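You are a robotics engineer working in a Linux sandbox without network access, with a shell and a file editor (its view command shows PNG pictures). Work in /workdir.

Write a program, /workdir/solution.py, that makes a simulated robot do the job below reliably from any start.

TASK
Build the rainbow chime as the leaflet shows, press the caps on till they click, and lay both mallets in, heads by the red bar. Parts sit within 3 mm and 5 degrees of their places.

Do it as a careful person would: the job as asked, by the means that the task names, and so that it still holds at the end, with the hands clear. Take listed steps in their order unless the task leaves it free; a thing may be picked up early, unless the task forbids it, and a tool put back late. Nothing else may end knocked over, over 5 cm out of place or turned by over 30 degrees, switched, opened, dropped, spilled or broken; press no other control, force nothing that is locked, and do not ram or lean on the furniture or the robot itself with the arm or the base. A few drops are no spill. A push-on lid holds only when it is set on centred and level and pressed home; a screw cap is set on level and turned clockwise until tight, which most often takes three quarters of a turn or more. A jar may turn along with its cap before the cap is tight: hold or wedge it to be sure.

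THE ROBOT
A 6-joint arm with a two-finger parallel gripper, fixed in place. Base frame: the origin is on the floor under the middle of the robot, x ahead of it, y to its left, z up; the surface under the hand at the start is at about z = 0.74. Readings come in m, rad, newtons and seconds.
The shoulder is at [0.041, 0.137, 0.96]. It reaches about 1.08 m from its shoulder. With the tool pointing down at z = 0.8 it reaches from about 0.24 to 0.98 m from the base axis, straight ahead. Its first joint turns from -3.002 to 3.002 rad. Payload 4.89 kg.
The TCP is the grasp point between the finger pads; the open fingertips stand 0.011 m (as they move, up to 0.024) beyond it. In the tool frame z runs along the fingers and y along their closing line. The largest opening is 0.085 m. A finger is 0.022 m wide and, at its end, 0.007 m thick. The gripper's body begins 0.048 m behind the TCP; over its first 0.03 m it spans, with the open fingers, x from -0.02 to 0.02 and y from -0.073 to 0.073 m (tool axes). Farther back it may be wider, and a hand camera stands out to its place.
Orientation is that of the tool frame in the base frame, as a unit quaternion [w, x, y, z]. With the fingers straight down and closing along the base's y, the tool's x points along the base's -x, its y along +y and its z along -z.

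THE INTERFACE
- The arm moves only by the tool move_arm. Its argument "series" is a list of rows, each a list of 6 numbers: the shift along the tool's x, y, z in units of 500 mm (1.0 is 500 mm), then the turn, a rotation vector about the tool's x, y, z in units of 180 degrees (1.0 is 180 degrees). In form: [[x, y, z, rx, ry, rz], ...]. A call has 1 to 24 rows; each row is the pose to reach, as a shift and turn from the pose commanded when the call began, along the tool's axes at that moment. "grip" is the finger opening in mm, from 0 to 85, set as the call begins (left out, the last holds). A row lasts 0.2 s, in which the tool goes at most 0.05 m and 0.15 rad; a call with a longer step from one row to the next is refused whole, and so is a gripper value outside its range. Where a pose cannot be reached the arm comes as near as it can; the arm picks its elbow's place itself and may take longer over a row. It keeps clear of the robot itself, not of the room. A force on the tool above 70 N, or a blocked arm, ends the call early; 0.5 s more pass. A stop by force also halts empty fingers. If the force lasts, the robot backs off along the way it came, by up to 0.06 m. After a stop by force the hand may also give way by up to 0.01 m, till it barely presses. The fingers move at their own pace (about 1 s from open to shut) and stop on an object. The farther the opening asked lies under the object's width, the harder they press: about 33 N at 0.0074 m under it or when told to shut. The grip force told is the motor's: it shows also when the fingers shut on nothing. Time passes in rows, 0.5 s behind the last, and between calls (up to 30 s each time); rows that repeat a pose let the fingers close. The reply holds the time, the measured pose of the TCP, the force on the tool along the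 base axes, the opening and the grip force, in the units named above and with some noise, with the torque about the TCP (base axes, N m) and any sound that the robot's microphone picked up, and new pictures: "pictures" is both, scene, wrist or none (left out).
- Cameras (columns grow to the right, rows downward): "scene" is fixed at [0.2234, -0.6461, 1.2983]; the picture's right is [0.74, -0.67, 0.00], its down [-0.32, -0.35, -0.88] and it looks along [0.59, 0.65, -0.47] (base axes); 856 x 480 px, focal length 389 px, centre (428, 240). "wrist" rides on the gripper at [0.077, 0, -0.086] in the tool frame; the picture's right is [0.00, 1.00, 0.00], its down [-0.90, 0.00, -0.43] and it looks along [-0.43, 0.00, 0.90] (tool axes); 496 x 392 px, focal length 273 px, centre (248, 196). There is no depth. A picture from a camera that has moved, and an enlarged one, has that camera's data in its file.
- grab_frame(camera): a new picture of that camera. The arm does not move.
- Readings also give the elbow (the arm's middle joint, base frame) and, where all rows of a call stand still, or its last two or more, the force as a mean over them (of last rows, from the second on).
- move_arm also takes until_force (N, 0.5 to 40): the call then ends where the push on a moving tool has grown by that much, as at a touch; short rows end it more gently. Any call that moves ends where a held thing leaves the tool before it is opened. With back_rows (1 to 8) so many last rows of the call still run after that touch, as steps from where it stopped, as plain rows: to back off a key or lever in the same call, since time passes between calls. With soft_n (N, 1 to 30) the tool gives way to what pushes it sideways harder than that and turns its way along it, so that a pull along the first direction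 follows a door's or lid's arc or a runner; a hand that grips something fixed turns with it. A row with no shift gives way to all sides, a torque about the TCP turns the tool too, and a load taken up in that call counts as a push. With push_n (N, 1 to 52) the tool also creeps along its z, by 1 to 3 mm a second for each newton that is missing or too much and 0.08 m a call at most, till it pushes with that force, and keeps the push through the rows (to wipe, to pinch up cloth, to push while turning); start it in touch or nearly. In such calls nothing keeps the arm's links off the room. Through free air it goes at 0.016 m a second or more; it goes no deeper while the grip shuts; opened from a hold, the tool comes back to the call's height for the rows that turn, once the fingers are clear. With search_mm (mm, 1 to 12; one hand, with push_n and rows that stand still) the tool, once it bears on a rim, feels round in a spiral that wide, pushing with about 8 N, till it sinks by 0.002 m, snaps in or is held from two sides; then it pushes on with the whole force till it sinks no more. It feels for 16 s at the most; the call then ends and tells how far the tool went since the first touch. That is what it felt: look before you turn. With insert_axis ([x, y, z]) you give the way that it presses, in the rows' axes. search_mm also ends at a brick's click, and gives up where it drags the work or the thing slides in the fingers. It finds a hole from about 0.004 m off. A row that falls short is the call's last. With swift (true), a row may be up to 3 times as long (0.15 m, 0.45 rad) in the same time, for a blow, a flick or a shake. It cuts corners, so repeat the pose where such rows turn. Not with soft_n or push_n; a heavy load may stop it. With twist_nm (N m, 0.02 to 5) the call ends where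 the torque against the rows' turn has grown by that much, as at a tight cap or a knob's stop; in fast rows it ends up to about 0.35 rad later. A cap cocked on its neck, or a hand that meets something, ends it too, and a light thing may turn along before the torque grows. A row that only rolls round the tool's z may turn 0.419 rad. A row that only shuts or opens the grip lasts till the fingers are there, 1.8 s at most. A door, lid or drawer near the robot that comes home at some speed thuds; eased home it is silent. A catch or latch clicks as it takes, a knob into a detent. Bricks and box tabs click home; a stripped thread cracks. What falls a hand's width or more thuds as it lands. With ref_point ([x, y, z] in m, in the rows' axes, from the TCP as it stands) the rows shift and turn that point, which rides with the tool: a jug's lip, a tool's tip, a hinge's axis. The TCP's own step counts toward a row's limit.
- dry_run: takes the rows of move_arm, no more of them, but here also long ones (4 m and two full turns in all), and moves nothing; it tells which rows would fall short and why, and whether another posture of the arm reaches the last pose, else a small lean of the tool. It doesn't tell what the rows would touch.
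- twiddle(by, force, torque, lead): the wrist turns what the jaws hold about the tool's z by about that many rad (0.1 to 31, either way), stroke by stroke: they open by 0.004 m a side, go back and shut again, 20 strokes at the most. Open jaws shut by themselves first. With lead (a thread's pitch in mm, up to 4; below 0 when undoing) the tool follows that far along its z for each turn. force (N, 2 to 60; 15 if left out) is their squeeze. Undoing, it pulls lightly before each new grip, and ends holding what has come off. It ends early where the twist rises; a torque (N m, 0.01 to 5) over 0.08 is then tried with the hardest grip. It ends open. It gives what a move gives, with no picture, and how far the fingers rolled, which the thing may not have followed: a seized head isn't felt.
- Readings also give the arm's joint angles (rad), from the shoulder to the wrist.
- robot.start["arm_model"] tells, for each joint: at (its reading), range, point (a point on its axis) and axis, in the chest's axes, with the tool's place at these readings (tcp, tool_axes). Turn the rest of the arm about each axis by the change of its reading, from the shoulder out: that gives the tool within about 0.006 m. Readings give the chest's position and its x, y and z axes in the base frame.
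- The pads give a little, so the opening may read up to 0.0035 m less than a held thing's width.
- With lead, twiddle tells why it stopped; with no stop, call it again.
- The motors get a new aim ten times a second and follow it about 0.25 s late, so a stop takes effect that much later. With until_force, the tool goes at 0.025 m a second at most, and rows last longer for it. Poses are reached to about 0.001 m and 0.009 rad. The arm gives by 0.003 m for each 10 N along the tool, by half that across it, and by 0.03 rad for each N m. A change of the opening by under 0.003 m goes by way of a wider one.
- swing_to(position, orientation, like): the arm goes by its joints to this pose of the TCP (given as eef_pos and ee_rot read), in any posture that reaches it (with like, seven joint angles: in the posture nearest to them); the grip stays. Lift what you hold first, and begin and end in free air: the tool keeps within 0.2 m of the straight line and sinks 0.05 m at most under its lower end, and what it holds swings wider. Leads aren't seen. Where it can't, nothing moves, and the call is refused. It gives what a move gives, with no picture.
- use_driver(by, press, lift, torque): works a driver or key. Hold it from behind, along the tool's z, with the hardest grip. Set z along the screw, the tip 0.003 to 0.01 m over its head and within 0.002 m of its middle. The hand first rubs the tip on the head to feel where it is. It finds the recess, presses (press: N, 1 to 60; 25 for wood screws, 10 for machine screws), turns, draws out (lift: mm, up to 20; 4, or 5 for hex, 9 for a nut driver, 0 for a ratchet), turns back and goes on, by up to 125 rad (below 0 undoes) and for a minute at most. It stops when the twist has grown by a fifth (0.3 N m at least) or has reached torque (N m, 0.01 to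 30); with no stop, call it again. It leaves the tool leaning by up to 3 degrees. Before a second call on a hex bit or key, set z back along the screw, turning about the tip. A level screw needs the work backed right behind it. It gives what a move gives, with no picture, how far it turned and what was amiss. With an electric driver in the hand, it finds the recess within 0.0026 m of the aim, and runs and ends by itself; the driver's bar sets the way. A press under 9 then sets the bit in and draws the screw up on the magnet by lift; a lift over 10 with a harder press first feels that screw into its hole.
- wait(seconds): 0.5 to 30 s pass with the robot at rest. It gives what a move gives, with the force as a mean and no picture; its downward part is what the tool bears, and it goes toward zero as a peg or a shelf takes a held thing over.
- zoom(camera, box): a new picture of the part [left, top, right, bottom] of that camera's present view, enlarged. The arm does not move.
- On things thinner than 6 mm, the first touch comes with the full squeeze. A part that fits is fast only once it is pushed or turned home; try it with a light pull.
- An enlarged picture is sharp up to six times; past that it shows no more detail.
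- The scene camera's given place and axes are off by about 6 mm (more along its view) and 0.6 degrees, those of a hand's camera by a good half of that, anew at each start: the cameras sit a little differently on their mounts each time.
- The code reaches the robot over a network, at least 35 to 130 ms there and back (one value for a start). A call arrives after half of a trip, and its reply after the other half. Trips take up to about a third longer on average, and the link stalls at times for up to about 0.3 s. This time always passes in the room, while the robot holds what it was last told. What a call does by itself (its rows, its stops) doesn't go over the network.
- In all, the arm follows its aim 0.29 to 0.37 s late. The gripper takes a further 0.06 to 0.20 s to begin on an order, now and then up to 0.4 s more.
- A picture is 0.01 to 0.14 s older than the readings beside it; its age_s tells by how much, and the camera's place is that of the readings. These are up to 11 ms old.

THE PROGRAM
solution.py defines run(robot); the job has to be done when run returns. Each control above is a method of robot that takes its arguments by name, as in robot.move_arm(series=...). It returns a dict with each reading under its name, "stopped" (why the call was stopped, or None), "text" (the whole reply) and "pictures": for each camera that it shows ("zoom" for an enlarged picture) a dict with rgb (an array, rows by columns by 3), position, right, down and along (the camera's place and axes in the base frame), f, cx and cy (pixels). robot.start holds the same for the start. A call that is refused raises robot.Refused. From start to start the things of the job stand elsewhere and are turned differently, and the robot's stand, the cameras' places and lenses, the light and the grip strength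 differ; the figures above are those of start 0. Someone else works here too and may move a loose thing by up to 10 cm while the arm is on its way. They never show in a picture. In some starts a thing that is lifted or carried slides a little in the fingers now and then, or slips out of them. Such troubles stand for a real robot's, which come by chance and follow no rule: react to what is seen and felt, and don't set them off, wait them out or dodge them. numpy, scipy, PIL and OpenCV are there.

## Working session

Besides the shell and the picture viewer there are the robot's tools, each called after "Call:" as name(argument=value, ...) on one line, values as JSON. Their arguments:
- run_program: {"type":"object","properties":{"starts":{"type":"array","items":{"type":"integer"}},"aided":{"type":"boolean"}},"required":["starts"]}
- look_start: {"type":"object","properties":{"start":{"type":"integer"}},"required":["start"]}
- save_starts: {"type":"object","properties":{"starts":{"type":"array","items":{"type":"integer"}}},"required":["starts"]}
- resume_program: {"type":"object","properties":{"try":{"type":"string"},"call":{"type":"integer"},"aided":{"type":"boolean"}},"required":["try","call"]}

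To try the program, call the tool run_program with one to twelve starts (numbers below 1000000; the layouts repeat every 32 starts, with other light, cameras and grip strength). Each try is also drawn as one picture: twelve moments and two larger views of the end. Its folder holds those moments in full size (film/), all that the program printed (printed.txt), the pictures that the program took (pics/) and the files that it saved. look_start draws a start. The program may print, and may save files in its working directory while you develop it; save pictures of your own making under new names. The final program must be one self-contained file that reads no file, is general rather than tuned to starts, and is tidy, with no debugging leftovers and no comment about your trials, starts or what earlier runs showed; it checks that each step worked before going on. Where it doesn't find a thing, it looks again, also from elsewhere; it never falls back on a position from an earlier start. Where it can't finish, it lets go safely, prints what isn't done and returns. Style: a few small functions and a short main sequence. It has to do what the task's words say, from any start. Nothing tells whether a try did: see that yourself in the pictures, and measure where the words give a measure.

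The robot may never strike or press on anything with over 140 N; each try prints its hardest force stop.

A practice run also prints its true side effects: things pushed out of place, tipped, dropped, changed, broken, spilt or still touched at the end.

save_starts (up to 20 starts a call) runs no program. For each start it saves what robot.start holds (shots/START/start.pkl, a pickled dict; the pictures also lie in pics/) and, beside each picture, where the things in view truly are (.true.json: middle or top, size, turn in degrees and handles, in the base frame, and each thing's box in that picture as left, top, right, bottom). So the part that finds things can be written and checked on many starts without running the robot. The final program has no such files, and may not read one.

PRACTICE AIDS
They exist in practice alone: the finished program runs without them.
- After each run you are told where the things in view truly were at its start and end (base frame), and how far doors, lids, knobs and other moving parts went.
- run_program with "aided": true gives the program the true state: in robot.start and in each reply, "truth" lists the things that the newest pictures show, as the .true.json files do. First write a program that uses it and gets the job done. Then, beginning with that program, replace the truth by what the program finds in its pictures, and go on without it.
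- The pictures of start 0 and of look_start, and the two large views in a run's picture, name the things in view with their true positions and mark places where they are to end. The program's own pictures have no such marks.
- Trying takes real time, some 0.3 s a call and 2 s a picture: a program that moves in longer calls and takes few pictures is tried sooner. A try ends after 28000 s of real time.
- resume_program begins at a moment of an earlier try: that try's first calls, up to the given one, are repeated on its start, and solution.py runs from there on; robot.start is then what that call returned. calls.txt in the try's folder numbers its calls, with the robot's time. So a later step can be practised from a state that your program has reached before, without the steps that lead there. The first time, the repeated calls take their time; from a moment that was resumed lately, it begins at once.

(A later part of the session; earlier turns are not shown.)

Call:
run_program(starts=[16,17,18,19,20,21])

```text
start 16: the program ran to its end; ended at 429 s after 295 calls; force stops 0; side effects: none; picture: runs/029_start16/film.png
truly, at the start (base frame, m): chime base middle [0.888, 0.121, 0.769], turned -91.0 degrees; cork strip middle [0.758, -0.103, 0.754], turned 11.0 degrees; cork strip middle [0.768, -0.149, 0.754], turned 11.0 degrees; red chime bar middle [0.871, 0.408, 0.754], turned -78.0 degrees; orange chime bar middle [0.724, 0.376, 0.754], turned -78.0 degrees; yellow chime bar middle [0.969, 0.429, 0.754], turned -78.0 degrees; green chime bar middle [0.773, 0.386, 0.754], turned -78.0 degrees; teal chime bar middle [0.676, 0.365, 0.754], turned -78.0 degrees; blue chime bar middle [0.92, 0.418, 0.754], turned -78.0 degrees;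 purple chime bar middle [0.822, 0.397, 0.754], turned -78.0 degrees; mallet cradle middle [0.68, -0.337, 0.754], turned -107.0 degrees; mallet cradle middle [0.932, -0.274, 0.754], turned 91.0 degrees; chime mallet middle [0.664, 0.151, 0.764], turned -78.0 degrees; chime mallet middle [0.699, 0.159, 0.764], turned -78.0 degrees; pin cap middle [0.989, -0.099, 0.747], turned -120.0 degrees; pin cap middle [0.863, -0.36, 0.747], turned -20.0 degrees
truly, at the end (base frame, m): chime base middle [0.888, 0.121, 0.769], turned -91.0 degrees; cork strip middle [0.961, 0.12, 0.776], turned 87.0 degrees; cork strip middle [0.894, 0.12, 0.776], turned -88.0 degrees; red chime bar middle [0.929, 0.246, 0.784], turned 179.0 degrees; orange chime bar middle [0.93, 0.204, 0.784], turned 179.0 degrees; yellow chime bar middle [0.986, 0.429, 0.754], turned -78.0 degrees; green chime bar middle [0.773, 0.386, 0.754], turned -78.0 degrees; teal chime bar middle [0.676, 0.365, 0.754], turned -78.0 degrees; blue chime bar middle [0.92, 0.418, 0.754], turned -78.0 degrees; purple chime bar middle [0.822, 0.397, 0.754], turned -78.0 degrees; chime mallet middle [0.664, 0.151, 0.764], turned -78.0 degrees; chime mallet middle [0.699, 0.159, 0.764], turned -78.0 degrees; bar rest middle [0.822, 0.397, 0.745], turned 12.0 degrees; leaflet middle [1.153, 0.11, 0.873], turned -98.0 degrees; mallet rest middle [0.683, 0.147, 0.754], turned -78.0 degrees; white petal middle [0.855, 0.736, 0.792], turned -90.0 degrees
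Stopped: the yellow bar would not go in. Not built in: yellow bar, green bar, teal bar, blue bar, purple bar, cap, cap, cap, cap, cap, cap, cap, cradle, cradle, mallet, mallet.

start 17: the program ran to its end; ended at 1581 s after 1178 calls; force stops 0; side effects: none; picture: runs/029_start17/film.png
truly, at the start (base frame, m): chime base middle [0.626, -0.375, 0.769], turned -140.0 degrees; cork strip middle [0.382, -0.507, 0.754], turned -40.0 degrees; cork strip middle [0.352, -0.543, 0.754], turned -40.0 degrees; red chime bar middle [0.871, -0.177, 0.754], turned -114.0 degrees; orange chime bar middle [0.733, -0.117, 0.754], turned -114.0 degrees; yellow chime bar middle [0.962, -0.217, 0.754], turned -114.0 degrees; green chime bar middle [0.779, -0.137, 0.754], turned -114.0 degrees; teal chime bar middle [0.687, -0.097, 0.754], turned -114.0 degrees; blue chime bar middle [0.916, -0.197, 0.754], turned -114.0 degrees; purple chime bar middle [0.825, -0.157, 0.754], turned -114.0 degrees; mallet cradle middle [0.276, -0.731, 0.754], turned 111.0 degrees; mallet cradle middle [0.414, -0.745, 0.754], turned 172.0 degrees; chime mallet middle [0.415, -0.274, 0.764], turned -142.0 degrees; chime mallet middle [0.438, -0.303, 0.764], turned -142.0 degrees; pin cap middle [0.533, -0.609, 0.747], turned -46.0 degrees; pin cap middle [0.56, -0.749, 0.747], turned -96.0 degrees
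truly, at the end (base frame, m): chime base middle [0.626, -0.375, 0.769], turned -140.0 degrees; cork strip middle [0.673, -0.432, 0.776], turned 37.0 degrees; cork strip middle [0.63, -0.38, 0.776], turned 42.0 degrees; red chime bar middle [0.749, -0.325, 0.784], turned 130.0 degrees; orange chime bar middle [0.716, -0.352, 0.784], turned 129.0 degrees; yellow chime bar middle [0.685, -0.379, 0.784], turned 130.0 degrees; green chime bar middle [0.652, -0.406, 0.784], turned 130.0 degrees; teal chime bar middle [0.62, -0.433, 0.784], turned 130.0 degrees; blue chime bar middle [0.587, -0.46, 0.784], turned -50.0 degrees; purple chime bar middle [0.555, -0.486, 0.784], turned 130.0 degrees; mallet cradle middle [0.276, -0.731, 0.754], turned 111.0 degrees; mallet cradle middle [0.414, -0.745, 0.754], turned 172.0 degrees; chime mallet middle [0.415, -0.274, 0.764], turned -142.0 degrees; chime mallet middle [0.438, -0.303, 0.764], turned -142.0 degrees; pin cap middle [0.533, -0.609, 0.747], turned -46.0 degrees; pin cap middle [0.56, -0.749, 0.747], turned -96.0 degrees
Stopped: no loose cap was found. Not built in: cap, cap, cap, cap, cradle, cradle, mallet, mallet.

start 18: the program ran to its end; ended at 988 s after 694 calls; force stops 0; side effects: none; picture: runs/029_start18/film.png
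truly, at the start (base frame, m): chime base middle [0.842, 0.103, 0.769], turned -88.0 degrees; cork strip middle [0.778, -0.104, 0.754], turned 6.0 degrees; cork strip middle [0.783, -0.151, 0.754], turned 6.0 degrees; red chime bar middle [0.883, 0.397, 0.754], turned -95.0 degrees; orange chime bar middle [0.734, 0.41, 0.754], turned -95.0 degrees; yellow chime bar middle [0.983, 0.389, 0.754], turned -95.0 degrees; green chime bar middle [0.784, 0.406, 0.754], turned -95.0 degrees; teal chime bar middle [0.684, 0.415, 0.754], turned -95.0 degrees; blue chime bar middle [0.933, 0.393, 0.754], turned -95.0 degrees; purple chime bar middle [0.833, 0.402, 0.754], turned -95.0 degrees; mallet cradle middle [0.632, -0.345, 0.754], turned -93.0 degrees; mallet cradle middle [0.949, -0.25, 0.754], turned 112.0 degrees; chime mallet middle [0.621, 0.06, 0.764], turned -77.0 degrees; chime mallet middle [0.657, 0.068, 0.764], turned -77.0 degrees; pin cap middle [0.763, -0.224, 0.747], turned -170.0 degrees; pin cap middle [0.874, -0.299, 0.747], turned 28.0 degrees
truly, at the end (base frame, m): chime base middle [0.842, 0.103, 0.769], turned -88.0 degrees; cork strip middle [0.916, 0.106, 0.776], turned -90.0 degrees; cork strip middle [0.849, 0.103, 0.776], turned -85.0 degrees; red chime bar middle [0.878, 0.231, 0.784], turned -178.0 degrees; orange chime bar middle [0.879, 0.189, 0.784], turned -178.0 degrees; yellow chime bar middle [0.88, 0.147, 0.784], turned 2.0 degrees; green chime bar middle [0.882, 0.104, 0.784], turned -178.0 degrees; teal chime bar middle [0.883, 0.063, 0.784], turned -178.0 degrees; blue chime bar middle [0.884, 0.021, 0.784], turned -178.0 degrees; purple chime bar middle [0.886, -0.022, 0.784], turned -178.0 degrees; mallet cradle middle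 [0.766, 0.166, 0.764], turned -88.0 degrees; mallet cradle middle [0.77, 0.036, 0.764], turned 92.0 degrees; chime mallet middle [0.786, 0.108, 0.774], turned -88.0 degrees; chime mallet middle [0.753, 0.107, 0.774], turned -88.0 degrees; pin cap middle [0.916, 0.148, 0.797], turned -133.0 degrees; pin cap middle [0.915, 0.022, 0.797], turned 26.0 degrees

start 19: the program ran to its end; ended at 980 s after 737 calls; force stops 0; side effects: none; picture: runs/029_start19/film.png
truly, at the start (base frame, m): chime base middle [0.846, 0.085, 0.769], turned -91.0 degrees; cork strip middle [0.758, -0.127, 0.754], turned -1.0 degrees; cork strip middle [0.758, -0.174, 0.754], turned -1.0 degrees; red chime bar middle [0.824, 0.346, 0.754], turned -102.0 degrees; orange chime bar middle [0.678, 0.378, 0.754], turned -102.0 degrees; yellow chime bar middle [0.922, 0.324, 0.754], turned -102.0 degrees; green chime bar middle [0.727, 0.367, 0.754], turned -102.0 degrees; teal chime bar middle [0.629, 0.389, 0.754], turned -102.0 degrees; blue chime bar middle [0.873, 0.335, 0.754], turned -102.0 degrees; purple chime bar middle [0.776, 0.357, 0.754], turned -102.0 degrees; mallet cradle middle [0.681, -0.289, 0.754], turned 20.0 degrees; mallet cradle middle [0.675, -0.379, 0.754], turned 40.0 degrees; chime mallet middle [0.604, 0.097, 0.764], turned -79.0 degrees; chime mallet middle [0.64, 0.104, 0.764], turned -79.0 degrees; pin cap middle [1.072, -0.209, 0.747], turned -135.0 degrees; pin cap middle [0.982, -0.138, 0.747], turned -124.0 degrees
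truly, at the end (base frame, m): chime base middle [0.846, 0.085, 0.769], turned -91.0 degrees; cork strip middle [0.919, 0.085, 0.776], turned -93.0 degrees; cork strip middle [0.853, 0.086, 0.776], turned -89.0 degrees; red chime bar middle [0.889, 0.211, 0.784], turned 179.0 degrees; orange chime bar middle [0.888, 0.168, 0.784], turned 179.0 degrees; yellow chime bar middle [0.886, 0.127, 0.784], turned 179.0 degrees; green chime bar middle [0.885, 0.085, 0.784], turned 179.0 degrees; teal chime bar middle [0.885, 0.043, 0.784], turned 179.0 degrees; blue chime bar middle [0.884, 0.001, 0.784], turned 179.0 degrees; purple chime bar middle [0.884, -0.042, 0.784], turned 179.0 degrees; mallet cradle middle [0.773, 0.152, 0.764], turned 89.0 degrees; mallet cradle middle [0.771, 0.022, 0.764], turned 89.0 degrees; chime mallet middle [0.79, 0.095, 0.774], turned -91.0 degrees; chime mallet middle [0.755, 0.095, 0.774], turned -91.0 degrees; pin cap middle [0.914, 0.0, 0.797], turned -85.0 degrees; pin cap middle [0.912, -0.042, 0.797], turned -136.0 degrees

start 20: the program ran to its end; ended at 1075 s after 833 calls; force stops 0; side effects: none; picture: runs/029_start20/film.png
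truly, at the start (base frame, m): chime base middle [0.828, 0.107, 0.769], turned -93.0 degrees; cork strip middle [0.723, -0.102, 0.754], turned 3.0 degrees; cork strip middle [0.726, -0.149, 0.754], turned 3.0 degrees; red chime bar middle [0.883, 0.416, 0.754], turned -105.0 degrees; orange chime bar middle [0.739, 0.456, 0.754], turned -105.0 degrees; yellow chime bar middle [0.98, 0.39, 0.754], turned -105.0 degrees; green chime bar middle [0.787, 0.443, 0.754], turned -105.0 degrees; teal chime bar middle [0.691, 0.47, 0.754], turned -105.0 degrees; blue chime bar middle [0.932, 0.403, 0.754], turned -105.0 degrees; purple chime bar middle [0.835, 0.43, 0.754], turned -105.0 degrees; mallet cradle middle [0.861, -0.374, 0.754], turned 112.0 degrees; mallet cradle middle [0.715, -0.197, 0.754], turned 89.0 degrees; chime mallet middle [0.595, 0.161, 0.764], turned -95.0 degrees; chime mallet middle [0.631, 0.158, 0.764], turned -95.0 degrees; pin cap middle [1.001, -0.164, 0.747], turned 162.0 degrees; pin cap middle [0.872, -0.199, 0.747], turned -120.0 degrees
truly, at the end (base frame, m): chime base middle [0.828, 0.107, 0.769], turned -93.0 degrees; cork strip middle [0.902, 0.104, 0.776], turned 85.0 degrees; cork strip middle [0.835, 0.107, 0.776], turned -90.0 degrees; red chime bar middle [0.873, 0.231, 0.784], turned 177.0 degrees; orange chime bar middle [0.871, 0.189, 0.784], turned 177.0 degrees; yellow chime bar middle [0.87, 0.148, 0.784], turned 178.0 degrees; green chime bar middle [0.868, 0.106, 0.784], turned 177.0 degrees; teal chime bar middle [0.867, 0.063, 0.784], turned 178.0 degrees; blue chime bar middle [0.865, 0.021, 0.784], turned 178.0 degrees; purple chime bar middle [0.862, -0.021, 0.784], turned 177.0 degrees; mallet cradle middle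 [0.751, 0.045, 0.764], turned 88.0 degrees; mallet cradle middle [0.757, 0.175, 0.764], turned 88.0 degrees; chime mallet middle [0.771, 0.117, 0.774], turned -93.0 degrees; chime mallet middle [0.737, 0.111, 0.774], turned -92.0 degrees; pin cap middle [0.891, -0.022, 0.797], turned 128.0 degrees; pin cap middle [0.905, 0.146, 0.797], turned -109.0 degrees
Stopped: the mallet does not stay in its place. Not built in: mallet.

start 21: the program ran to its end; ended at 1110 s after 803 calls; force stops 0; side effects: none; picture: runs/029_start21/film.png
truly, at the start (base frame, m): chime base middle [0.827, 0.028, 0.769], turned -94.0 degrees; cork strip middle [0.745, -0.211, 0.754], turned 0.0 degrees; cork strip middle [0.745, -0.258, 0.754], turned 0.0 degrees; red chime bar middle [0.836, 0.35, 0.754], turned -67.0 degrees; orange chime bar middle [0.699, 0.29, 0.754], turned -67.0 degrees; yellow chime bar middle [0.928, 0.39, 0.754], turned -67.0 degrees; green chime bar middle [0.745, 0.31, 0.754], turned -67.0 degrees; teal chime bar middle [0.653, 0.271, 0.754], turned -67.0 degrees; blue chime bar middle [0.882, 0.37, 0.754], turned -67.0 degrees; purple chime bar middle [0.791, 0.33, 0.754], turned -67.0 degrees; mallet cradle middle [0.641, -0.333, 0.754], turned 48.0 degrees; mallet cradle middle [0.577, -0.346, 0.754], turned -1.0 degrees; chime mallet middle [0.596, -0.019, 0.764], turned -94.0 degrees; chime mallet middle [0.632, -0.022, 0.764], turned -94.0 degrees; pin cap middle [0.944, -0.252, 0.747], turned 24.0 degrees; pin cap middle [0.867, -0.396, 0.747], turned -22.0 degrees
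truly, at the end (base frame, m): chime base middle [0.827, 0.028, 0.769], turned -94.0 degrees; cork strip middle [0.901, 0.023, 0.776], turned -97.0 degrees; cork strip middle [0.833, 0.028, 0.776], turned -92.0 degrees; red chime bar middle [0.876, 0.152, 0.784], turned -4.0 degrees; orange chime bar middle [0.873, 0.109, 0.784], turned -4.0 degrees; yellow chime bar middle [0.87, 0.068, 0.784], turned -4.0 degrees; green chime bar middle [0.867, 0.026, 0.784], turned -4.0 degrees; teal chime bar middle [0.864, -0.016, 0.784], turned -4.0 degrees; blue chime bar middle [0.86, -0.059, 0.784], turned -4.0 degrees; purple chime bar middle [0.857, -0.1, 0.784], turned -4.0 degrees; mallet cradle middle [0.748, -0.031, 0.764], turned 86.0 degrees; mallet cradle middle [0.757, 0.099, 0.764], turned 86.0 degrees; chime mallet middle [0.77, 0.04, 0.774], turned -94.0 degrees; chime mallet middle [0.736, 0.041, 0.774], turned -94.0 degrees; pin cap middle [0.895, -0.019, 0.797], turned -7.0 degrees; pin cap middle [0.9, 0.023, 0.797], turned 7.0 degrees
```

```bash
cd /workdir; sed -n 520,950p solution.py
```

```text
def reachable(tool):
    stretch, height, _, roll = posture(tool)
    return 330 < stretch < 809 and height > TABLE + 125 and abs(roll) < 165 * DEG


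def drawn_in(tool):
    """The pose, drawn toward the robot as far as the arm's length demands."""
    while posture(tool)[0] > 811:
        tool = pose(2 * unit((SHOULDER - tool[:3, 3]) * (1, 1, 0))) @ tool
    return tool


def between(a, b, shares):
    """Poses on the way from a to b, rolling the way that the last joint can go."""
    def parts(tool):
        axis = np.cross(-Z, tool[:3, 2])
        lean = unit(axis) * np.arctan2(norm(axis), -tool[2, 2])
        level = pose(turn=-lean) @ tool @ DOWN
        yaw, ahead = np.arctan2(level[1, 0], level[0, 0]), posture(tool)[2] - posture(tool)[3]
        return np.r_[tool[:3, 3], lean, ahead + (yaw - ahead + np.pi) % (2 * np.pi) - np.pi]
    mixed = parts(a) + np.outer(shares, parts(b) - parts(a))
    return [pose(row[:3], row[3:6]) @ pose(turn=Z * row[6]) @ DOWN for row in mixed]


def in_steps(poses, stride):
    """The way through the poses, cut into rows of at most stride mm and 0.13 rad."""
    rows = []
    for a, b in zip(poses, poses[1:]):
        rough = between(a, b, np.linspace(0, 1, 5))
        turn = 4 * max(norm(gap(p, q)[3:]) for p, q in zip(rough, rough[1:]))
        count = int(max(norm(gap(a, b)[:3]) / stride, turn / .13) + .999)
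        rows += between(a, b, np.arange(1, count + 1) / max(count, 1))
    return rows or poses[-1:]


class Arm:
    """Drives the robot by poses in the base frame. aim is the commanded pose, tool the measured one."""

    def __init__(self, robot):
        self.robot, self.heard, self.cast = robot, "", np.ones(3, np.float32)
        self.read(robot.start)
        self.aim = self.tool
        picture = robot.start["pictures"]["wrist"]
        turn = pose(turn=camera_turn(picture))
        self.mount = pose(turn[:3, :3].T @ (np.array(picture["position"]) * 1000 - self.tool[:3, 3]))
        self.eye_turn = inv(self.tool) @ pose(self.tool[:3, 3]) @ turn
        self.focal, self.frame = picture["f"], np.array(picture["rgb"].shape[1::-1])

    def read(self, reply):
        turn = Rotation.from_quat(np.roll(reply["ee_rot"], -1)).as_rotvec()
        self.tool = pose(np.array(reply["eef_pos"]) * 1000, turn)
        self.opening, self.squeeze = reply["width"] * 1000, reply["grip_force"]
        self.force = np.array(reply["ft_force"])
        self.heard += str(reply.get("heard", ""))

    @property
    def holding(self):
        return self.squeeze > 5 and self.opening > 2.5

    def follow(self, rows, **options):
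        """Run through the poses. Returns False if the robot stopped or lost its load on the way."""
        loaded = self.holding
        for first in range(0, len(rows), 24):
            chunk = rows[first:first + 24]
            series = [(gap(self.aim, row) / np.repeat([500, np.pi], 3)).tolist() for row in chunk]
            reply = self.robot.move_arm(series=series, **options)
            self.read(reply)
            if reply["stopped"] or norm(gap(self.tool, chunk[-1])[:3]) > 15:
                self.aim = min(in_steps([self.aim] + chunk, .25), key=lambda row: norm(row[:3, 3] - self.tool[:3, 3]))
                if "the measured one" in str(reply["stopped"]) or norm(gap(self.aim, self.tool)[:3]) > 5:
                    self.aim = self.tool
                return False
            self.aim = chunk[-1]
            if loaded and not self.holding:
                return False
        return True

    def move(self, *poses, stride=42, **options):
        rows = [drawn_in(row) for row in in_steps([self.aim, *poses], stride)]
        return self.follow(rows + rows[-1:], **options)

    def creep(self, tool, force, speed):
        """Go straight to the pose at this speed (mm/s), unless the push grows by force (N) first."""
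        return self.follow(in_steps([self.aim, tool], speed / 5), until_force=force)

    def settle(self, tool, arm_length=30):
        """Correct the pose until points up to arm_length from the TCP are where they should be."""
        for _ in range(4):
            miss = gap(self.tool, tool)
            if norm(miss[:3]) + norm(miss[3:]) * arm_length < .9:
                break
            self.aim = nudged(self.aim, gap(self.aim, self.tool) / 2, self.aim[:3, :3])
            self.move(tool, stride=1)

    def feel(self):
        """Feel round for the seat of a part that bears on its rim."""
        downward = (-self.aim[2, :3]).tolist()
        reply = self.robot.move_arm(series=[[0] * 6] * 2, push_n=8, search_mm=3, insert_axis=downward)
        self.read(reply)
        sunk = pose(self.tool[:3, 3] - self.aim[:3, 3] - self.force * .3) @ self.aim
        self.aim = self.tool if reply["stopped"] else sunk

    def grip(self, opening):
        self.follow([self.aim], grip=float(opening))

    def picture(self, corners=None):
        """A new wrist view, enlarged on these points if they are given and small in the picture."""
        if corners is not None:
            local = apply(inv(self.tool @ self.eye_turn @ self.mount), corners)
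            pixels = local[:, :2] / local[:, 2:] * self.focal + self.frame / 2
            size = self.frame * max(1 / 5, ((np.ptp(pixels, axis=0) + 36) / self.frame).max())
            if size[0] < .7 * self.frame[0]:
                corner = np.clip((pixels.min(0) + pixels.max(0) - size) / 2, 0, self.frame - size)
                reply = self.robot.zoom(camera="wrist", box=[int(edge) for edge in (*corner, *(corner + size))])
                return View(reply["pictures"]["zoom"], self)
        return View(self.robot.grab_frame(camera="wrist")["pictures"]["wrist"], self)


# ---------------------------------------------------------------- choosing grasps

def either_way(*sizes):
    return [0] + [sign * size for size in sizes for sign in (1, -1)]


LEANS = either_way(6, 12, 18, 24, 30, 35, 40, 45, 55)
ROLLS = either_way(4, 8, 12, 16, 20, 25)
STANCES = [DOWN @ spin(X, roll) @ spin(Y, lean) for lean in LEANS for roll in either_way(20, 35)]
PLAY = 11               # how much wider than a part the fingers open to take it
BACK = pose(-Z * 35)    # from the grip back to where the hand looks at the part


def cloud(shape, frame, pitch=5):
    """Points spread over the shape's upper faces."""
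    def steps(values):
        return np.linspace(values.min(), values.max(), int(np.ptp(values) / pitch) + 2)
    return apply(frame, np.vstack([box(steps(s[:, 0]), steps(s[:, 1]), [s[:, 2].max()]) for s in shape.solids]))


def clearances(tool, solids, points):
    """How far the box round each of these solids of the tool frame keeps from the points."""
    local = apply(inv(tool), points[norm(points - tool[:3, 3], axis=1) < 330]).T.copy()
    for solid in solids:
        yield np.maximum(solid.min(0)[:, None] - local, local - solid.max(0)[:, None]).max(0).min(initial=99)


@dataclass
class Grasp:
    shape: Shape
    hold: np.ndarray    # the part's pose in the tool frame
    jaw: np.ndarray     # the closing line in the part's frame
    width: float
    cost: float

    @property
    def load(self):
        return self.shape.at(self.hold)

    def hand(self, play):
        return fingers(self.width)[::5] + fingers(self.width + play) + BODY


def grasps(shape, frame, chance):
    """All the ways to hold the part as it lies, the plainest first; chance shuffles the order somewhat."""
    variants = list(itertools.product(LEANS, [0] if shape is CAP else ROLLS, (0, 1, 2.5, 4, 6), either_way(.5, 1)))
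    ways = []
    for jaw in np.vstack([shape.jaws, -np.array(shape.jaws)]):
        closing, level = frame[:3, :3] @ jaw, np.eye(4)
        if abs(closing[2]) > .55:
            continue
        along = unit(np.cross(Z, closing))
        level[:3, :3] = np.c_[along, closing, np.cross(along, closing)]
        width = np.ptp((shape.solids[0] if shape is MALLET else shape.corners) @ jaw)
        clumsy = 6 * (width > 40) + abs(jaw[2]) * (2 + 25 * norm(jaw[:2])) + chance * RANDOM.random()
        for lean, roll, less, shift in variants:
            cost = (lean / 18) ** 2 + (roll / (15 if shape is MALLET else 7)) ** 2 + less ** 2 / 8 + 7 * abs(shift)
            ways.append((cost + clumsy + chance * RANDOM.random(), jaw, level, width, lean, roll, less, shift))
    for cost, jaw, level, width, lean, roll, less, shift in sorted(ways, key=lambda way: way[0]):
        slope, is_long = np.sin(lean * DEG), shape.size[0] * (1 - abs(jaw[0])) > 40
        across = np.clip(np.clip(-16 * slope, -8, 8) + 8 * shift * (not is_long), -8, 8)
        depth = shape.dip - less - 11 * abs(slope) - across * slope
        if depth - abs(np.sin(roll * DEG)) * width / 2 > -1:
            middle = apply(frame, X * (shape.grip + is_long * shift * shape.size[0] / 4))
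            pinch = np.array([across + depth * slope, 0, fingertip(width) - depth * np.cos(lean * DEG)])
            tool = pose(middle) @ level @ spin(X, roll) @ spin(Y, lean) @ pose(-pinch)
            yield Grasp(shape, inv(tool) @ frame, jaw, width, cost)


def awkwardness(tool):
    stretch, _, _, roll = posture(tool)
    return (roll / 2) ** 2 + 8 * (1 + tool[2, 2]) + max(stretch - 795, 0) / 10


def stance(grasp):
    """The tool pose that best sets the held part down upright, or at least on its side, at the origin: (cost, pose)."""
    ups = np.array([tool[2, :3] for tool in STANCES]).T
    part, hand = [(np.vstack(solids) @ ups).min(0) for solids in (grasp.load, grasp.hand(2 * PLAY))]
    floor = np.minimum(part, hand - 1)
    balance = np.arctan2(*grasp.shape.size[1:]) / DEG
    tilts = np.arccos(np.clip(grasp.hold[:3, 2] @ ups, -1, 1)) / DEG
    costs = np.interp(tilts, (balance - 30, balance - 14, balance, 110, 135), (0, 6, 40, 42, 80))
    costs += (part - floor) ** 2 / 2 + 16 * (1 + ups[2]) + 10 * ups[1] ** 2
    tool = STANCES[costs.argmin()]
    return costs.min(), pose(np.r_[-(tool @ grasp.hold)[:2, 3], -floor[costs.argmin()]]) @ tool


# ---------------------------------------------------------------- the bench: what is where

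SURVEY = [(520, -32, 0), (520, 0, 0), (520, 32, 0), (700, 26, 0), (700, 0, 0), (700, -26, 0),
          (800, -28, 20), (800, -12, 20), (800, 18, 20)]    # the hand's distance, heading and outward lean
SIGHTS = [(0, 0, 0), (0, 22, 0), (-55, 10, -14), (-100, 0, 12), (-40, -8, 14),
          (40, -8, -14), (100, 0, -12), (55, 10, 14)]       # the hand's yaw, lean and sideways lean
MIDDLE = np.array([780, 0, TABLE])
FLOORS = (0, 18, 32, 48)                                    # heights of table, base, rails and bars


class Unfinished(Exception):
    pass


class Bench:
    """Knows the base, the leaflet and the parts built in so far, and takes the hand round them."""

    def __init__(self, arm):
        self.arm, self.grasp, self.base, self.leaflet = arm, None, None, np.zeros((0, 3))
        self.views, self.leads, self.done, self.bumps = [], defaultdict(list), [], []

    @property
    def table(self):
        return TABLE if self.base is None else self.base[2, 3] - BASE.stand

    @property
    def centre(self):
        """The point of the table under the middle of the base."""
        return apply(self.base, -40 * Y - BASE.stand * Z)

    @property
    def load(self):
        return self.grasp.load if self.arm.holding else []

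    def screens(self, height):
        """The solids of the chime and of the held part that reach above this height."""
        solids = [solid for place in FIXTURES + self.done for solid in place.shape.at(self.base @ place.frame)]
        solids += [apply(self.arm.tool, solid) for solid in self.load]
        return [solid for solid in solids if solid[:, 2].max() > height + 3]

    def screens_of(self, shape, frame):
        return self.screens(frame[2, 3] + shape.size[2] / 2)

    def is_on_rest(self, shape, frame):
        return 5 < lowest(frame, shape.solids) - self.table < 15

    def obstacles(self):
        chime = [cloud(place.shape, self.base @ place.frame) for place in FIXTURES + self.done]
        return np.vstack([self.leaflet] + chime)

    def is_free(self, tool, hand, obstacles, margin):
        return (reachable(tool) and lowest(tool, hand) > self.table + .5 + margin
                and all(room > margin for room in clearances(tool, hand, obstacles)))

    def travel(self, tool, opening=85):
        """Go to above the pose, over the things on the table and round the leaflet. An empty hand opens."""
        arm, hand = self.arm, fingers(self.arm.opening) + BODY + self.load
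        ends = [drawn_in(raised(end, max(self.table + 78 - lowest(end, hand), 0))) for end in (arm.aim, tool)]
        room = min([30] + [min(clearances(end, hand, self.leaflet)) - 3 for end in ends])
        shares = np.linspace(0, 1, 9)
        for bulge in range(0, 300, 30):
            way = [drawn_in(pose(-X * bulge * min(1, 4 * share, 4 - 4 * share)) @ step)
                   for share, step in zip(shares, between(*ends, shares))]
            if min(min(clearances(step, hand, self.leaflet)) for step in way) > room:
                break
        if ends[0][2, 3] > arm.aim[2, 3] + 5 and not arm.move(ends[0]):
            return False
        return arm.move(*(way if bulge else ends)[1:], **({} if arm.holding else {"grip": float(opening)}))

    def outlook(self, point, distance, sights):
        """Go to the first of the sights that shows the point from this far, in reach and clear of the leaflet."""
        for yaw, lean, side in sights:
            tool = spin(Z, np.arctan2(point[1], point[0]) / DEG + yaw) @ DOWN @ spin(Y, -lean) @ spin(X, side)
            tool[:3, 3] = point - tool[:3, :3] @ (np.array([77, 0, -86]) + distance * np.array([-.24, 0, .97]))
            if reachable(tool) and min(clearances(tool, fingers(85) + BODY + self.load, self.leaflet)) > 25:
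                return self.travel(tool)

    def look(self, point, distance, sides=(0,)):
        self.outlook(point, distance, itertools.product((0, 25, -25, 60, -60), (0, 10, 20, 30, 40), sides))
        return self.arm.picture()

    def survey(self):
        self.views = []
        for distance, heading, lean in SURVEY:
            self.travel(spin(Z, heading) @ pose((distance, 0, 1060)) @ DOWN @ spin(Y, -lean))
            self.views.append(self.arm.picture())


# ---------------------------------------------------------------- getting the bearings

def find_cast(bench):
    """The camera's colour cast, from the grey table and the white paper that fill most of the place of work."""
    grid, cast = floor_grid(MIDDLE, 250, 10), bench.arm.cast
    pixels = np.vstack([sample(view.rgb * (view.hidden() == 0)[..., None], view.project(grid)).reshape(-1, 3)
                        for view in bench.views])
    cast[:] = 1
    for tolerance in (.35, .25, .15, .1, .1):
        grey = nearly_grey(pixels / cast, tolerance)
        cast *= np.median(grey / grey.mean(1, keepdims=True), axis=0)


def fit_base(bench, view, spread, tries):
    return fit(BASE, view, bench.base, spread, tries, bench.screens(bench.base[2, 3] + 7), enough=.6)


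def find_base(bench, views, centre, radius):
    """Spot the base in the views and measure it from nearer. Once known, it keeps its height and rough heading."""
    known, floor = bench.base, np.r_[centre[:2], bench.table + BASE.stand]
    spread = (8, 8, 6, .5, .5, 3) if known is None else (8, 8, .1, .02, .02, 3)
    for _, guess in spot(BASE, views, floor, radius)[:3]:
        view, fits = bench.look(apply(guess, -40 * Y), 340), []
        for frame in guess, guess @ pose(-80 * Y, Z * np.pi):
            if known is None or frame[:3, 0] @ known[:3, 0] > 0:
                bench.base = frame
                fits.append(fit_base(bench, view, spread, 40))
        frame, support = best_of(fits)
        bench.base = frame if support > .45 else known
        if support > .45:
            return True
    return False


def follow_base(bench):
    """Measure the base anew from above, and look for it if it was moved."""
    frame, support = fit_base(bench, bench.look(bench.centre, 340), (1.5, 1.5, .1, .02, .02, .4), 12)
    if support > .55:
        bench.base = frame
    elif not find_base(bench, [bench.look(bench.centre, 420)], bench.centre, 160):
        bench.survey()
        if not find_base(bench, bench.views, MIDDLE, 350):
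            raise Unfinished("the base is lost from sight")


def find_leaflet(bench):
    """The leaflet stands behind the base; unless it is seen, it is taken to stand right against it."""
    behind = np.array([apply(bench.base, BASE.corners)[:, 0].max() + 35, bench.base[1, 3], bench.table])
    seen = [frame for _, frame in spot(LEAFLET_FOOT, bench.views, behind, 100) if abs(frame[1, 0]) > .9]
    foot = seen[0] if seen else pose(behind, Z * 90 * DEG)
    foot = foot @ spin(Z, 180 * (foot[0, 1] < 0))
    bench.leaflet = cloud(LEAFLET, foot @ pose(-15 * Y, X * 70 * DEG), 15)


def calibrate(bench):
    """Find the camera's true mount from views of the base at many angles. False if they do not agree."""
    seen = []
    for yaw, lean, side in SIGHTS:
        if bench.outlook(apply(bench.base, -25 * Y), 240, [(yaw, lean, side), (yaw, lean + 15, side)]):
            view = bench.arm.picture()
            frame, support = fit_base(bench, view, (5, 5, 4, .7, .7, 1), 40)
            if support > .45:
                seen.append(match(BASE, frame, view, view.hidden(bench.screens(bench.base[2, 3] + 7)), 2))
    if len(seen) < 5:
        return False
    level = pose(bench.base[:3, 3], Z * np.arctan2(bench.base[1, 0], bench.base[0, 0]))
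    step, spread = np.zeros(12), np.array([9, 9, 9, 1e-3, 1e-3, .03] + [9] * 3 + [.02] * 3)
    for slack in (20, 5, 1, .4, .4):
        step = solve(seen, lambda s: nudged(level, s[:6]), step, spread, slack)
    miss = np.median(abs(misses(seen, nudged(level, step[:6]), step[6:])))
    if miss < .3:
        bench.base = nudged(level, step[:6])
        bench.arm.mount[:] = bench.arm.mount @ pose(step[6:9], step[9:])
    return miss < .3


def get_bearings(bench):
    for _ in range(4):
        bench.base = None
        bench.survey()
        find_cast(bench)
        if find_base(bench, bench.views, MIDDLE, 350):
            find_leaflet(bench)
            if calibrate(bench):
                return find_leaflet(bench)
    raise Unfinished("the base was not found")


# ---------------------------------------------------------------- finding a loose part

def is_buried(shape, frame, obstacles):
    """Whether a good part of the shape's footprint lies under the obstacles."""
    points = apply(inv(frame), obstacles)
    over = (abs(points[:, :2]) < shape.size[:2] / 2).all(1) & (points[:, 2] > 0)
    return over.sum() * 5 ** 2 > .3 * shape.size[:2].prod()


def candidates(bench, shape, views, centre, radius, floors=FLOORS):
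    """Rough poses, best first, of the parts of this shape that are neither built in nor noted for later."""
    built = [bench.base @ place.frame for place in bench.done if place.shape is shape]
    screens, obstacles = [solid for frame in built for solid in shape.at(frame)], bench.obstacles()
    found = [(score + .1 * (floor == shape.stand), frame) for floor in {shape.stand, *floors}
             for score, frame in spot(shape, views, np.r_[centre[:2], bench.table + floor], radius, screens)]
    found = [(score, frame) for score, frame in sorted(found, key=lambda item: -item[0])
             if is_apart(frame[:3, 3], bench.leads[shape]) and not is_buried(shape, frame, obstacles)]
    return [frame for _, frame in found]


def is_apart(point, others):
    return all(norm((point - other)[:2]) > 18 for other in others)


def is_loose(bench, shape, frame):
    """Whether a loose part can lie so: not in the table, not in the base and not at a filled place."""
    in_base = (abs(apply(inv(bench.base), frame[:3, 3]) - (0, -40, -15)) < (*BASE.size[:2] / 2 + 1, 15)).all()
    return (lowest(frame, shape.solids) > bench.table - 4.5 and not in_base
            and not any(is_at(shape, frame, bench.base @ place.frame, 6) for place in bench.done))


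def inspect(bench, shape, point, sides):
    """Look at the point from two sides. Gives the pose of the loose part there, a wide view and near ones, or None."""
    wides, nears = [], []
    for side in sides:
        wides.append(bench.look(point, max(220, 1.45 * shape.size[0]), (side, -side)))
        guesses = candidates(bench, shape, wides, point, 40)
        guesses.sort(key=lambda frame: norm((frame[:3, 3] - point)[:2]) > 25)
        if not guesses:
            return None
        point = guesses[0][:3, 3]
        nears.append(bench.arm.picture(apply(guesses[0], shape.corners * 1.15)))
    frame, support = recognise(shape, nears, guesses[:3], partial(bench.screens_of, shape))
    if shape is not CAP:
        support *= min(colour_share(shape, frame, view) for view in wides)
    if support > shape.sure and is_loose(bench, shape, frame):
        return frame, wides[0], nears
```

```bash
cd /workdir; sed -n 950,1340p solution.py
```

```text
def leads(bench, shape):
    """Points where a loose part may lie: those of the last survey, then the base and those of new surveys."""
    noted, tried = bench.leads[shape], []
    left = sum(place.shape is shape and place not in bench.done for step in STEPS for place in step)
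    for spare in (0, 2, 6):
        if spare:
            yield bench.centre
            bench.survey()
        if not noted:
            found = [frame[:3, 3] for frame in candidates(bench, shape, bench.views, MIDDLE, 560, ())]
            found = [point for point in found if is_apart(point, tried)][:left + spare]
            noted += found if spare else sorted(found, key=norm)
        while noted:
            tried.append(noted.pop(0))
            yield tried[-1]


def find(bench, shape, points):
    """What inspect gives for the first loose part of this shape at or round one of the points; or None."""
    noted = bench.leads[shape]
    for point in points:
        found, tried = inspect(bench, shape, point, (0, 22)), []
        for frame in [] if found else candidates(bench, shape, [bench.look(point, 400)], point, 170):
            if not found and len(tried) < 3 and is_apart(frame[:3, 3], tried):
                tried.append(frame[:3, 3])
                found = inspect(bench, shape, tried[-1], (8, -18))
        if found:
            noted[:] = [lead for lead in noted if is_apart(lead, [found[0][:3, 3]])]
            return found


def fallen_cap(bench, lost):
    """The point between the rails, in the base's frame, where a cap shows or over which one was lost; or None."""
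    grid = box(range(-140, 141, 2), range(-20, 21, 2), [8]).reshape(-1, 21, 3)
    screens = bench.screens(bench.base[2, 3] + 17)
    views = [bench.look(bench.base[:3, 3], 260, [side]) for side in (-25, 0, 25)]
    maps = [from_above([view], [likeness(view, SHADED_WHITE)], apply(bench.base, grid), screens) for view in views]
    white = cv2.blur(np.max(maps, axis=0), (5, 5))
    if white.max() > .3:
        return grid.reshape(-1, 3)[white.argmax()]
    along, across, _ = apply(inv(bench.base), lost)
    return np.array([along, 0, 8]) if abs(along) < 150 and abs(across) < 45 else None


def is_at(shape, frame, goal, tolerance):
    """Whether the part is within so many mm, and twice as many degrees, of the goal."""
    gaps = [gap(goal @ turn, frame) * (1, 1, 1, 1, 1, shape is not CAP) for turn in shape.turns]
    return any(norm(miss[:3]) < tolerance and norm(miss[3:]) < 2 * tolerance * DEG for miss in gaps)


def is_seated(bench, place):
    """Whether the part is seen at its place, from where the hand is or else from nearer."""
    shape, goal, fits = place.shape, bench.base @ place.frame, []
    for nearer in (False, True):
        if nearer:
            bench.look(goal[:3, 3], max(220, shape.size[0]))
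        view = bench.arm.picture(apply(goal, shape.corners))
        fits.append(best_twin(shape, [view], fit(shape, view, goal, (1.5, 1.5, .5, 1, 1, 1), 10, enough=.55)))
        frame, support = fits[-1]
        if support > .5 and is_at(shape, frame, goal, 2.5):
            return True
    frame, support = best_of(fits)
    return support > .36 and is_at(shape, frame, goal, 2.5)


# ---------------------------------------------------------------- planning how to handle a part

def clutter(bench, shape, frame, view):
    """Points over whatever was felt round the part, or is seen there and is neither the chime nor bare table.

    Round a part on a rest, what is white is taken for that rest, which is no higher than the part.
    """
    height = lowest(frame, shape.solids) - bench.table
    level = bench.table + np.clip(height + shape.size[2] / 2, 8, 24)
    grid = floor_grid(np.r_[frame[:2, 3], level], 140, 4).reshape(-1, 3)
    pixels, own = view.project(grid), cv2.dilate(view.cover(shape.at(frame)), np.ones((9, 9), np.uint8))
    filled = (likeness(view, GREY) < .4) & (own == 0) & (view.hidden(bench.screens(0)) == 0)
    is_rest = bench.is_on_rest(shape, frame) & (sample(likeness(view, SHADED_WHITE), pixels) > .3)
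    grid[:, 2] = bench.table + np.where(is_rest, height + 3, max(18, shape.stand + shape.size[2]))
    return np.vstack([grid[sample(np.uint8(filled), pixels) > 0], *bench.bumps])


def walls(points, shape, frame):
    """Those of the points that stand higher than the part's underside."""
    return points[points[:, 2] > lowest(frame, shape.solids) + 4.5]


def seat(bench, grasp, place, obstacles, margin):
    """The handiest turn in which the hand can set the part at its place: (cost, turn), or None."""
    options = []
    for turn in grasp.shape.turns:
        tool = bench.base @ place.frame @ turn @ inv(grasp.hold)
        if reachable(raised(tool, grasp.shape.entry + 8)):
            options.append((awkwardness(tool) + (grasp.shape is STRIP) * 20 * abs(turn[2, 1]), tool, turn))
    for cost, tool, turn in sorted(options, key=lambda option: option[0]):
        if bench.is_free(tool, grasp.hand(7), obstacles, margin):
            return cost, turn


def plan(bench, shape, frame, around, place, chance):
    """The best grasp that works where the part lies and at its place or, without a place, on the table; or None."""
    obstacles, beside = bench.obstacles(), walls(around, shape, frame)
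    best, least = None, 3 * chance + (50 if place else 150)
    for grasp in grasps(shape, frame, chance):
        if grasp.cost > least:
            break
        tool, hand = frame @ inv(grasp.hold), grasp.hand(PLAY)
        cost = grasp.cost + awkwardness(tool) + (0 if place else stance(grasp)[0])
        if cost < least and reachable(raised(tool, 20)) and bench.is_free(tool, hand, obstacles, .5):
            cramped = np.clip(8 - min(clearances(tool, hand, around)), 0, 12) ** 2 / 15
            cost += cramped if min(clearances(tool, hand, beside)) > 1.5 else np.inf
            if place and cost < least:
                cost += (seat(bench, grasp, place, obstacles, 1) or [np.inf])[0]
            if cost < least:
                best, least = grasp, cost
    return best


def parking(bench, grasp):
    """The tool pose that sets the held part down on the roomiest bare spot beside the base."""
    grid = floor_grid(bench.centre, 480, 8)
    bare = from_above(bench.views, [likeness(view, GREY) for view in bench.views], grid, bench.screens(0)) > .5
    filled = np.vstack([grid[~bare] + Z * 5, grid[~bare] + Z * 25, bench.obstacles()])
    room = np.minimum(8 * cv2.distanceTransform(np.uint8(bare), cv2.DIST_L2, 3), 70)
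    merit = room - abs(norm(grid[..., :2], axis=-1) - 650) / 6 - norm(grid - bench.centre, axis=-1) / 12
    merit[(abs(grid - bench.centre) > (200, 420, 1)).any(-1)] = -np.inf
    spots = grid[::4, ::4].reshape(-1, 3)[np.argsort(-merit[::4, ::4].ravel())[:12]]
    upright, solids = stance(grasp)[1], grasp.hand(2 * PLAY) + grasp.load
    return max((pose(point) @ spin(Z, yaw) @ upright for point in spots for yaw in range(0, 360, 20)),
               key=lambda tool: min(25, *clearances(tool, solids, filled)) - awkwardness(tool) + 99 * reachable(tool))


def way_out(bench, shape, frame, around):
    """The level shift that gives most room to grip the part, short of other things and of the table's edge."""
    beside = walls(np.vstack([bench.obstacles(), around]), shape, frame) * (1, 1, 0) + Z * frame[2, 3]
    shifts = np.vstack([circle(0, 0, 0, length, 48) for length in (20, 35, 60, 100)])
    grips = [0]
    if shape in (STRIP, MALLET) and bench.is_on_rest(shape, frame):    # pushed sideways, it would take the rest along
        shifts, grips = np.outer((40, -40, 70, -70, 100, -100), frame[:3, 0] * (1, 1, 0)), either_way(shape.size[0] / 4)

    def merit(shift):
        gaps = [min(clearances(pose(shift * share) @ frame, shape.solids, beside)) for share in np.linspace(0, 1, 9)]
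        room = max(norm(beside - apply(frame, X * grip) - shift, axis=1).min(initial=50) for grip in grips)
        return room + 10 * min(min(gaps) - min(gaps[0], 5), 0) - norm(shift) / 15

    return max(shifts, key=lambda shift: merit(shift) - 999 * (shift[0] < min(bench.centre[0] - 190 - frame[0, 3], -5)))


# ---------------------------------------------------------------- handling a part

def take(bench, grasp, frame, views):
    """Grip the part and lift it. False if it was not there, is not held or is caught on something."""
    arm, shape, tool = bench.arm, grasp.shape, frame @ inv(grasp.hold)
    if not (bench.travel(tool @ BACK, grasp.width + PLAY) and arm.creep(tool @ BACK, 10, 25)):
        return False
    near, screens = arm.picture(apply(frame, shape.corners)), bench.screens_of(shape, frame)
    again, support = fit(shape, near, frame, (2, 2, .3, .5, .5, 2), 12, screens)
    both, agreed = fit_all(shape, views + [near], again, (2, 2, 3, .3, .3, 2), 3, screens)
    tool = (both if agreed > .8 * support and norm(gap(again, both)[:3]) < 4 else again) @ inv(grasp.hold)
    tool = raised(tool, max(bench.table + .7 - lowest(tool, grasp.hand(PLAY)), 0))
    if support < .33 or min(clearances(tool, grasp.hand(PLAY), bench.obstacles())) < -1.5:
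        return False
    arm.move(tool @ BACK)
    arm.settle(tool @ BACK, 0)
    if arm.creep(tool, 10, 20):
        arm.settle(tool, 0)
    elif gap(arm.tool, tool)[2] < 3.5:
        arm.move(arm.tool @ pose(-Z), stride=2)
    else:
        bench.bumps += [apply(arm.tool, pad.mean(0) + 15 * Z) for pad in fingers(arm.opening)[::5]]
        arm.move(tool @ BACK)
        return False
    arm.grip(0)
    bench.grasp, grasp.hold = grasp, pose(gap(arm.tool, tool)[:3] * (1, 0, 1)) @ grasp.hold
    tool = arm.aim
    if arm.holding and -3.5 < arm.opening - grasp.width < 1.6:
        if arm.creep(raised(tool, max(20, shape.entry + 5)), 8, 25) and arm.force[2] > -4:
            return True
        if arm.holding:
            arm.move(tool, stride=5)
    let_go(arm, grasp.width + PLAY, arm.aim @ BACK)
    return False


def measure(arm, grasp):
    """Update the part's pose in the fingers from a picture. False if it is not seen there."""
    shape, axes = grasp.shape, arm.tool[:3, :3]
    if not arm.holding:
        return False
    view = arm.picture(apply(arm.tool @ grasp.hold, shape.corners))
    closing = grasp.hold[:3, :3] @ grasp.jaw
    square = nudged(grasp.hold, np.r_[0, 0, 0, np.cross(closing, Y * np.sign(closing[1]))])
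    fits = [fit(shape, view, arm.tool @ hold, (1.5, .6, 1, 1.5, 1.5, .5), 5, axes=axes)
            for hold in [square] + [grasp.hold] * int(abs(closing[1]) < .999)]
    frame, support = best_of(fits)
    if support < .65:
        view = arm.picture(apply(arm.tool @ grasp.hold, shape.corners * 1.5))
        slid = fit(shape, view, frame, (6, .6, 4, 2, 10, .5), 60, axes=axes, enough=.65)
        frame, support = slid if slid[1] > support + .06 else (frame, support)
    if support > .3:
        grasp.hold = inv(arm.tool) @ frame
    return support > .3


def insert(arm, shape, tool):
    """Lower the held part from over its seat. True if it went all the way down and, if it is a cap, clicked."""
    def short():
        return arm.tool[2, 3] - tool[2, 3]

    arm.move(raised(tool, shape.entry + 2), stride=1.5)
    arm.settle(raised(tool, shape.entry + 2), shape.size[0] / 2)
    arm.heard = ""
    arm.creep(raised(tool, -4), 6, 5)
    if short() > 4.5:
        arm.feel()
    if shape is not CAP:
        return arm.holding and short() < (4 if shape is MALLET else 2.5)
    for force in (14, 24):
        if short() < 4.5 and "snap" not in arm.heard:
            arm.creep(raised(tool, -force * .7), force, 4)
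    return "snap" in arm.heard


def put(bench, grasp, place):
    """Carry the held part to its place, seat it and let go. False if that failed."""
    arm, entry = bench.arm, grasp.shape.entry

    def tool(height=0):
        return raised(bench.base @ place.frame @ found[1] @ inv(grasp.hold), height)

    for attempt in range(4):
        found = seat(bench, grasp, place, bench.obstacles(), -1)
        if not (found and arm.holding and bench.travel(tool(entry + 12))):
            return False
        frame, support = fit_base(bench, arm.picture(), (1, 1, .1, .02, .02, .2), 12)
        if support > .4 and norm((frame - bench.base) @ place.frame[:, 3]) < 1.5:
            bench.base = frame
        elif attempt < (2 if support < .4 else 1):
            follow_base(bench)
            continue
        if not (arm.creep(tool(entry + 9), 8, 25) and measure(arm, grasp)):
            return False
        if bench.is_free(tool(), grasp.hand(7), bench.obstacles(), -1.5):
            if insert(arm, grasp.shape, tool()):
                let_go(arm, grasp.width + 7, raised(arm.aim, 35))
                return True
            arm.move(raised(arm.aim, entry + 8), stride=5)
            follow_base(bench)
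    return False


def let_go(arm, opening, away):
    arm.grip(min(opening, 85))
    arm.move(away, stride=12)


def park(bench, grasp):
    """Set the held part down on the table, as upright as the hand can, to take it anew."""
    arm, tool = bench.arm, parking(bench, grasp)
    bench.travel(tool)
    if arm.holding and arm.creep(raised(tool, 8), 6, 25):
        arm.creep(raised(tool, -2), 3, 8)
    let_go(arm, arm.opening + 2 * PLAY, arm.aim @ BACK)


def drag(bench, shape, frame, shift):
    """Press the shut fingers on a part that lies too hemmed in to be gripped, and slide it along."""
    arm, obstacles = bench.arm, bench.obstacles()
    top = np.r_[frame[:2, 3], apply(frame, shape.corners)[:, 2].max() + 1]
    tools = [pose(top) @ spin(Z, yaw) @ DOWN @ spin(Y, lean) @ pose((11 * np.sign(lean), 0, -fingertip(0)))
             for yaw in range(0, 360, 15) for lean in either_way(15, 30)]
    for tool in sorted(tools, key=awkwardness):
        if all(bench.is_free(end, fingers(0) + BODY, obstacles, 0) for end in (tool, pose(shift) @ tool)):
            if bench.travel(tool, 0) and arm.creep(raised(tool, 10), 6, 25):
                arm.creep(raised(tool, -12), 3, 6)
                arm.follow(in_steps([arm.aim, arm.aim, pose(shift) @ arm.aim], 3), push_n=5)
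            return arm.move(raised(arm.aim, 30), stride=12)


def rake(bench, shape, frame):
    """Sweep a part that lies out of reach toward the robot with a mallet's stick, and lay the mallet aside."""
    arm, obstacles, found = bench.arm, bench.obstacles(), find(bench, MALLET, leads(bench, MALLET))
    if not found:
        return
    mallet, wide, nears = found
    heading = np.arctan2(frame[1, 3], frame[0, 3]) / DEG
    for slant in np.copysign(1, heading) * np.array([-45, 45, -30, 30]):
        stick = pose(np.r_[frame[:2, 3], bench.table + 7.5]) @ spin(Z, heading + slant)
        inward = stick[:3, 1] * np.sign(slant)
        behind = min(apply(frame, shape.corners) @ inward) - frame[:3, 3] @ inward - 12
        start, end = [pose(inward * (behind + way)) @ stick @ spin(Y, 4) @ pose(-85 * X) for way in (0, 100)]
        place = Place(MALLET, inv(bench.base) @ start)
        is_clear = all(min(clearances(at, MALLET.solids, obstacles)) > 3 for at in (start, end))
        if grasp := is_clear and plan(bench, MALLET, mallet, clutter(bench, MALLET, mallet, wide), place, 0):
            tool = start @ seat(bench, grasp, place, obstacles, 1)[1] @ inv(grasp.hold)
            if take(bench, grasp, mallet, nears) and bench.travel(tool) and arm.creep(raised(tool, 20), 5, 25):
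                arm.creep(tool, 3, 8)
                arm.creep(pose(inward * 100) @ arm.aim, 6, 25)
            if arm.holding:
                park(bench, grasp)
            return


# ---------------------------------------------------------------- the job

def dig_out(bench, lost):
    """Yields where a cap lies once it is got out from under the bars, if one has fallen there."""
    point = fallen_cap(bench, lost)
    if point is None:
        return
    for bar_place, cap_place in zip(*STEPS[1:3]):
        if cap_place not in bench.done and abs(bar_place.frame[0, 3] - point[0]) < 45:
            bench.done.remove(bar_place)
            fetch(bench, bar_place.shape, [apply(bench.base, bar_place.frame[:3, 3])])
            bench.survey()
    aside = fetch(bench, CAP, [apply(bench.base, point)])
    build(bench, STEPS[1])
    yield aside


def fetch(bench, shape, first, place=None):
    """Fetch a part, looking first at the given points, and build it in or, without a place, lay it aside.

    One that lies badly is put right first. Gives the point where a part was laid aside.
    """
    arm, bench.bumps = bench.arm, []
    for attempt in range(14):
        fallen = dig_out(bench, first[0]) if attempt and place and shape is CAP else ()
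        found = find(bench, shape, itertools.chain(first, fallen, leads(bench, shape)))
        if not found:
            raise Unfinished(f"no loose {shape.name} was found")
        frame, wide, nears = found
        around = clutter(bench, shape, frame, wide)
        direct = place and tilt(frame) < 35 and plan(bench, shape, frame, around, place, attempt)
        grasp = direct or plan(bench, shape, frame, around, None, attempt)
        if not grasp and norm(frame[:3, 3] - SHOULDER) > 1050:
            rake(bench, shape, frame)
            first = [frame[:3, 3]]
            continue
        if not grasp:
            drag(bench, shape, frame, way_out(bench, shape, frame, around))
            bench.bumps = []
        elif take(bench, grasp, frame, nears) and direct and measure(arm, grasp) and put(bench, grasp, place):
            return bench.done.append(place)
        if was_held := arm.holding:
            park(bench, grasp)
        first = [np.r_[(arm.tool @ inv(BACK))[:2, 3], bench.table + 10], bench.centre]
        if was_held and not place:
            return first[0]
    raise Unfinished(f"the {shape.name} would not go in")


def in_order(bench, step):
    """The step's places. Caps go on farthest from their heap first, so that none is carried over capped bars."""
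    heap = candidates(bench, CAP, bench.views, MIDDLE, 560, ())[:len(step)] if step[0].shape is CAP else []
    return sorted(step, key=lambda place: -sum(norm(gap(cap, bench.base @ place.frame)[:3]) for cap in heap))


def build(bench, step):
    """Fill the places of one step of the leaflet, then check them all and redo those that are amiss."""
    if bench.done:
        bench.survey()
    for redo in (False, True, True):
        for place in in_order(bench, step):
            if place not in bench.done:
                fetch(bench, place.shape, [apply(bench.base, place.frame[:3, 3])] * redo, place)
        follow_base(bench)
        amiss = [place for place in step if not is_seated(bench, place)]
        bench.done = [place for place in bench.done if place not in amiss]
        if not amiss:
            return
    raise Unfinished(f"the {amiss[0].shape.name} does not stay in its place")


def run(robot):
    bench = Bench(Arm(robot))
    try:
        get_bearings(bench)
        for step in STEPS:
            build(bench, step)
    except (Unfinished, robot.Refused) as reason:
        if bench.arm.holding:
            park(bench, bench.grasp)
        left = [place.shape.name for step in STEPS for place in step if place not in bench.done]
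        print(f"Stopped: {reason}. Not built in: {', '.join(left)}.")
    bench.travel(bench.arm.aim)
```

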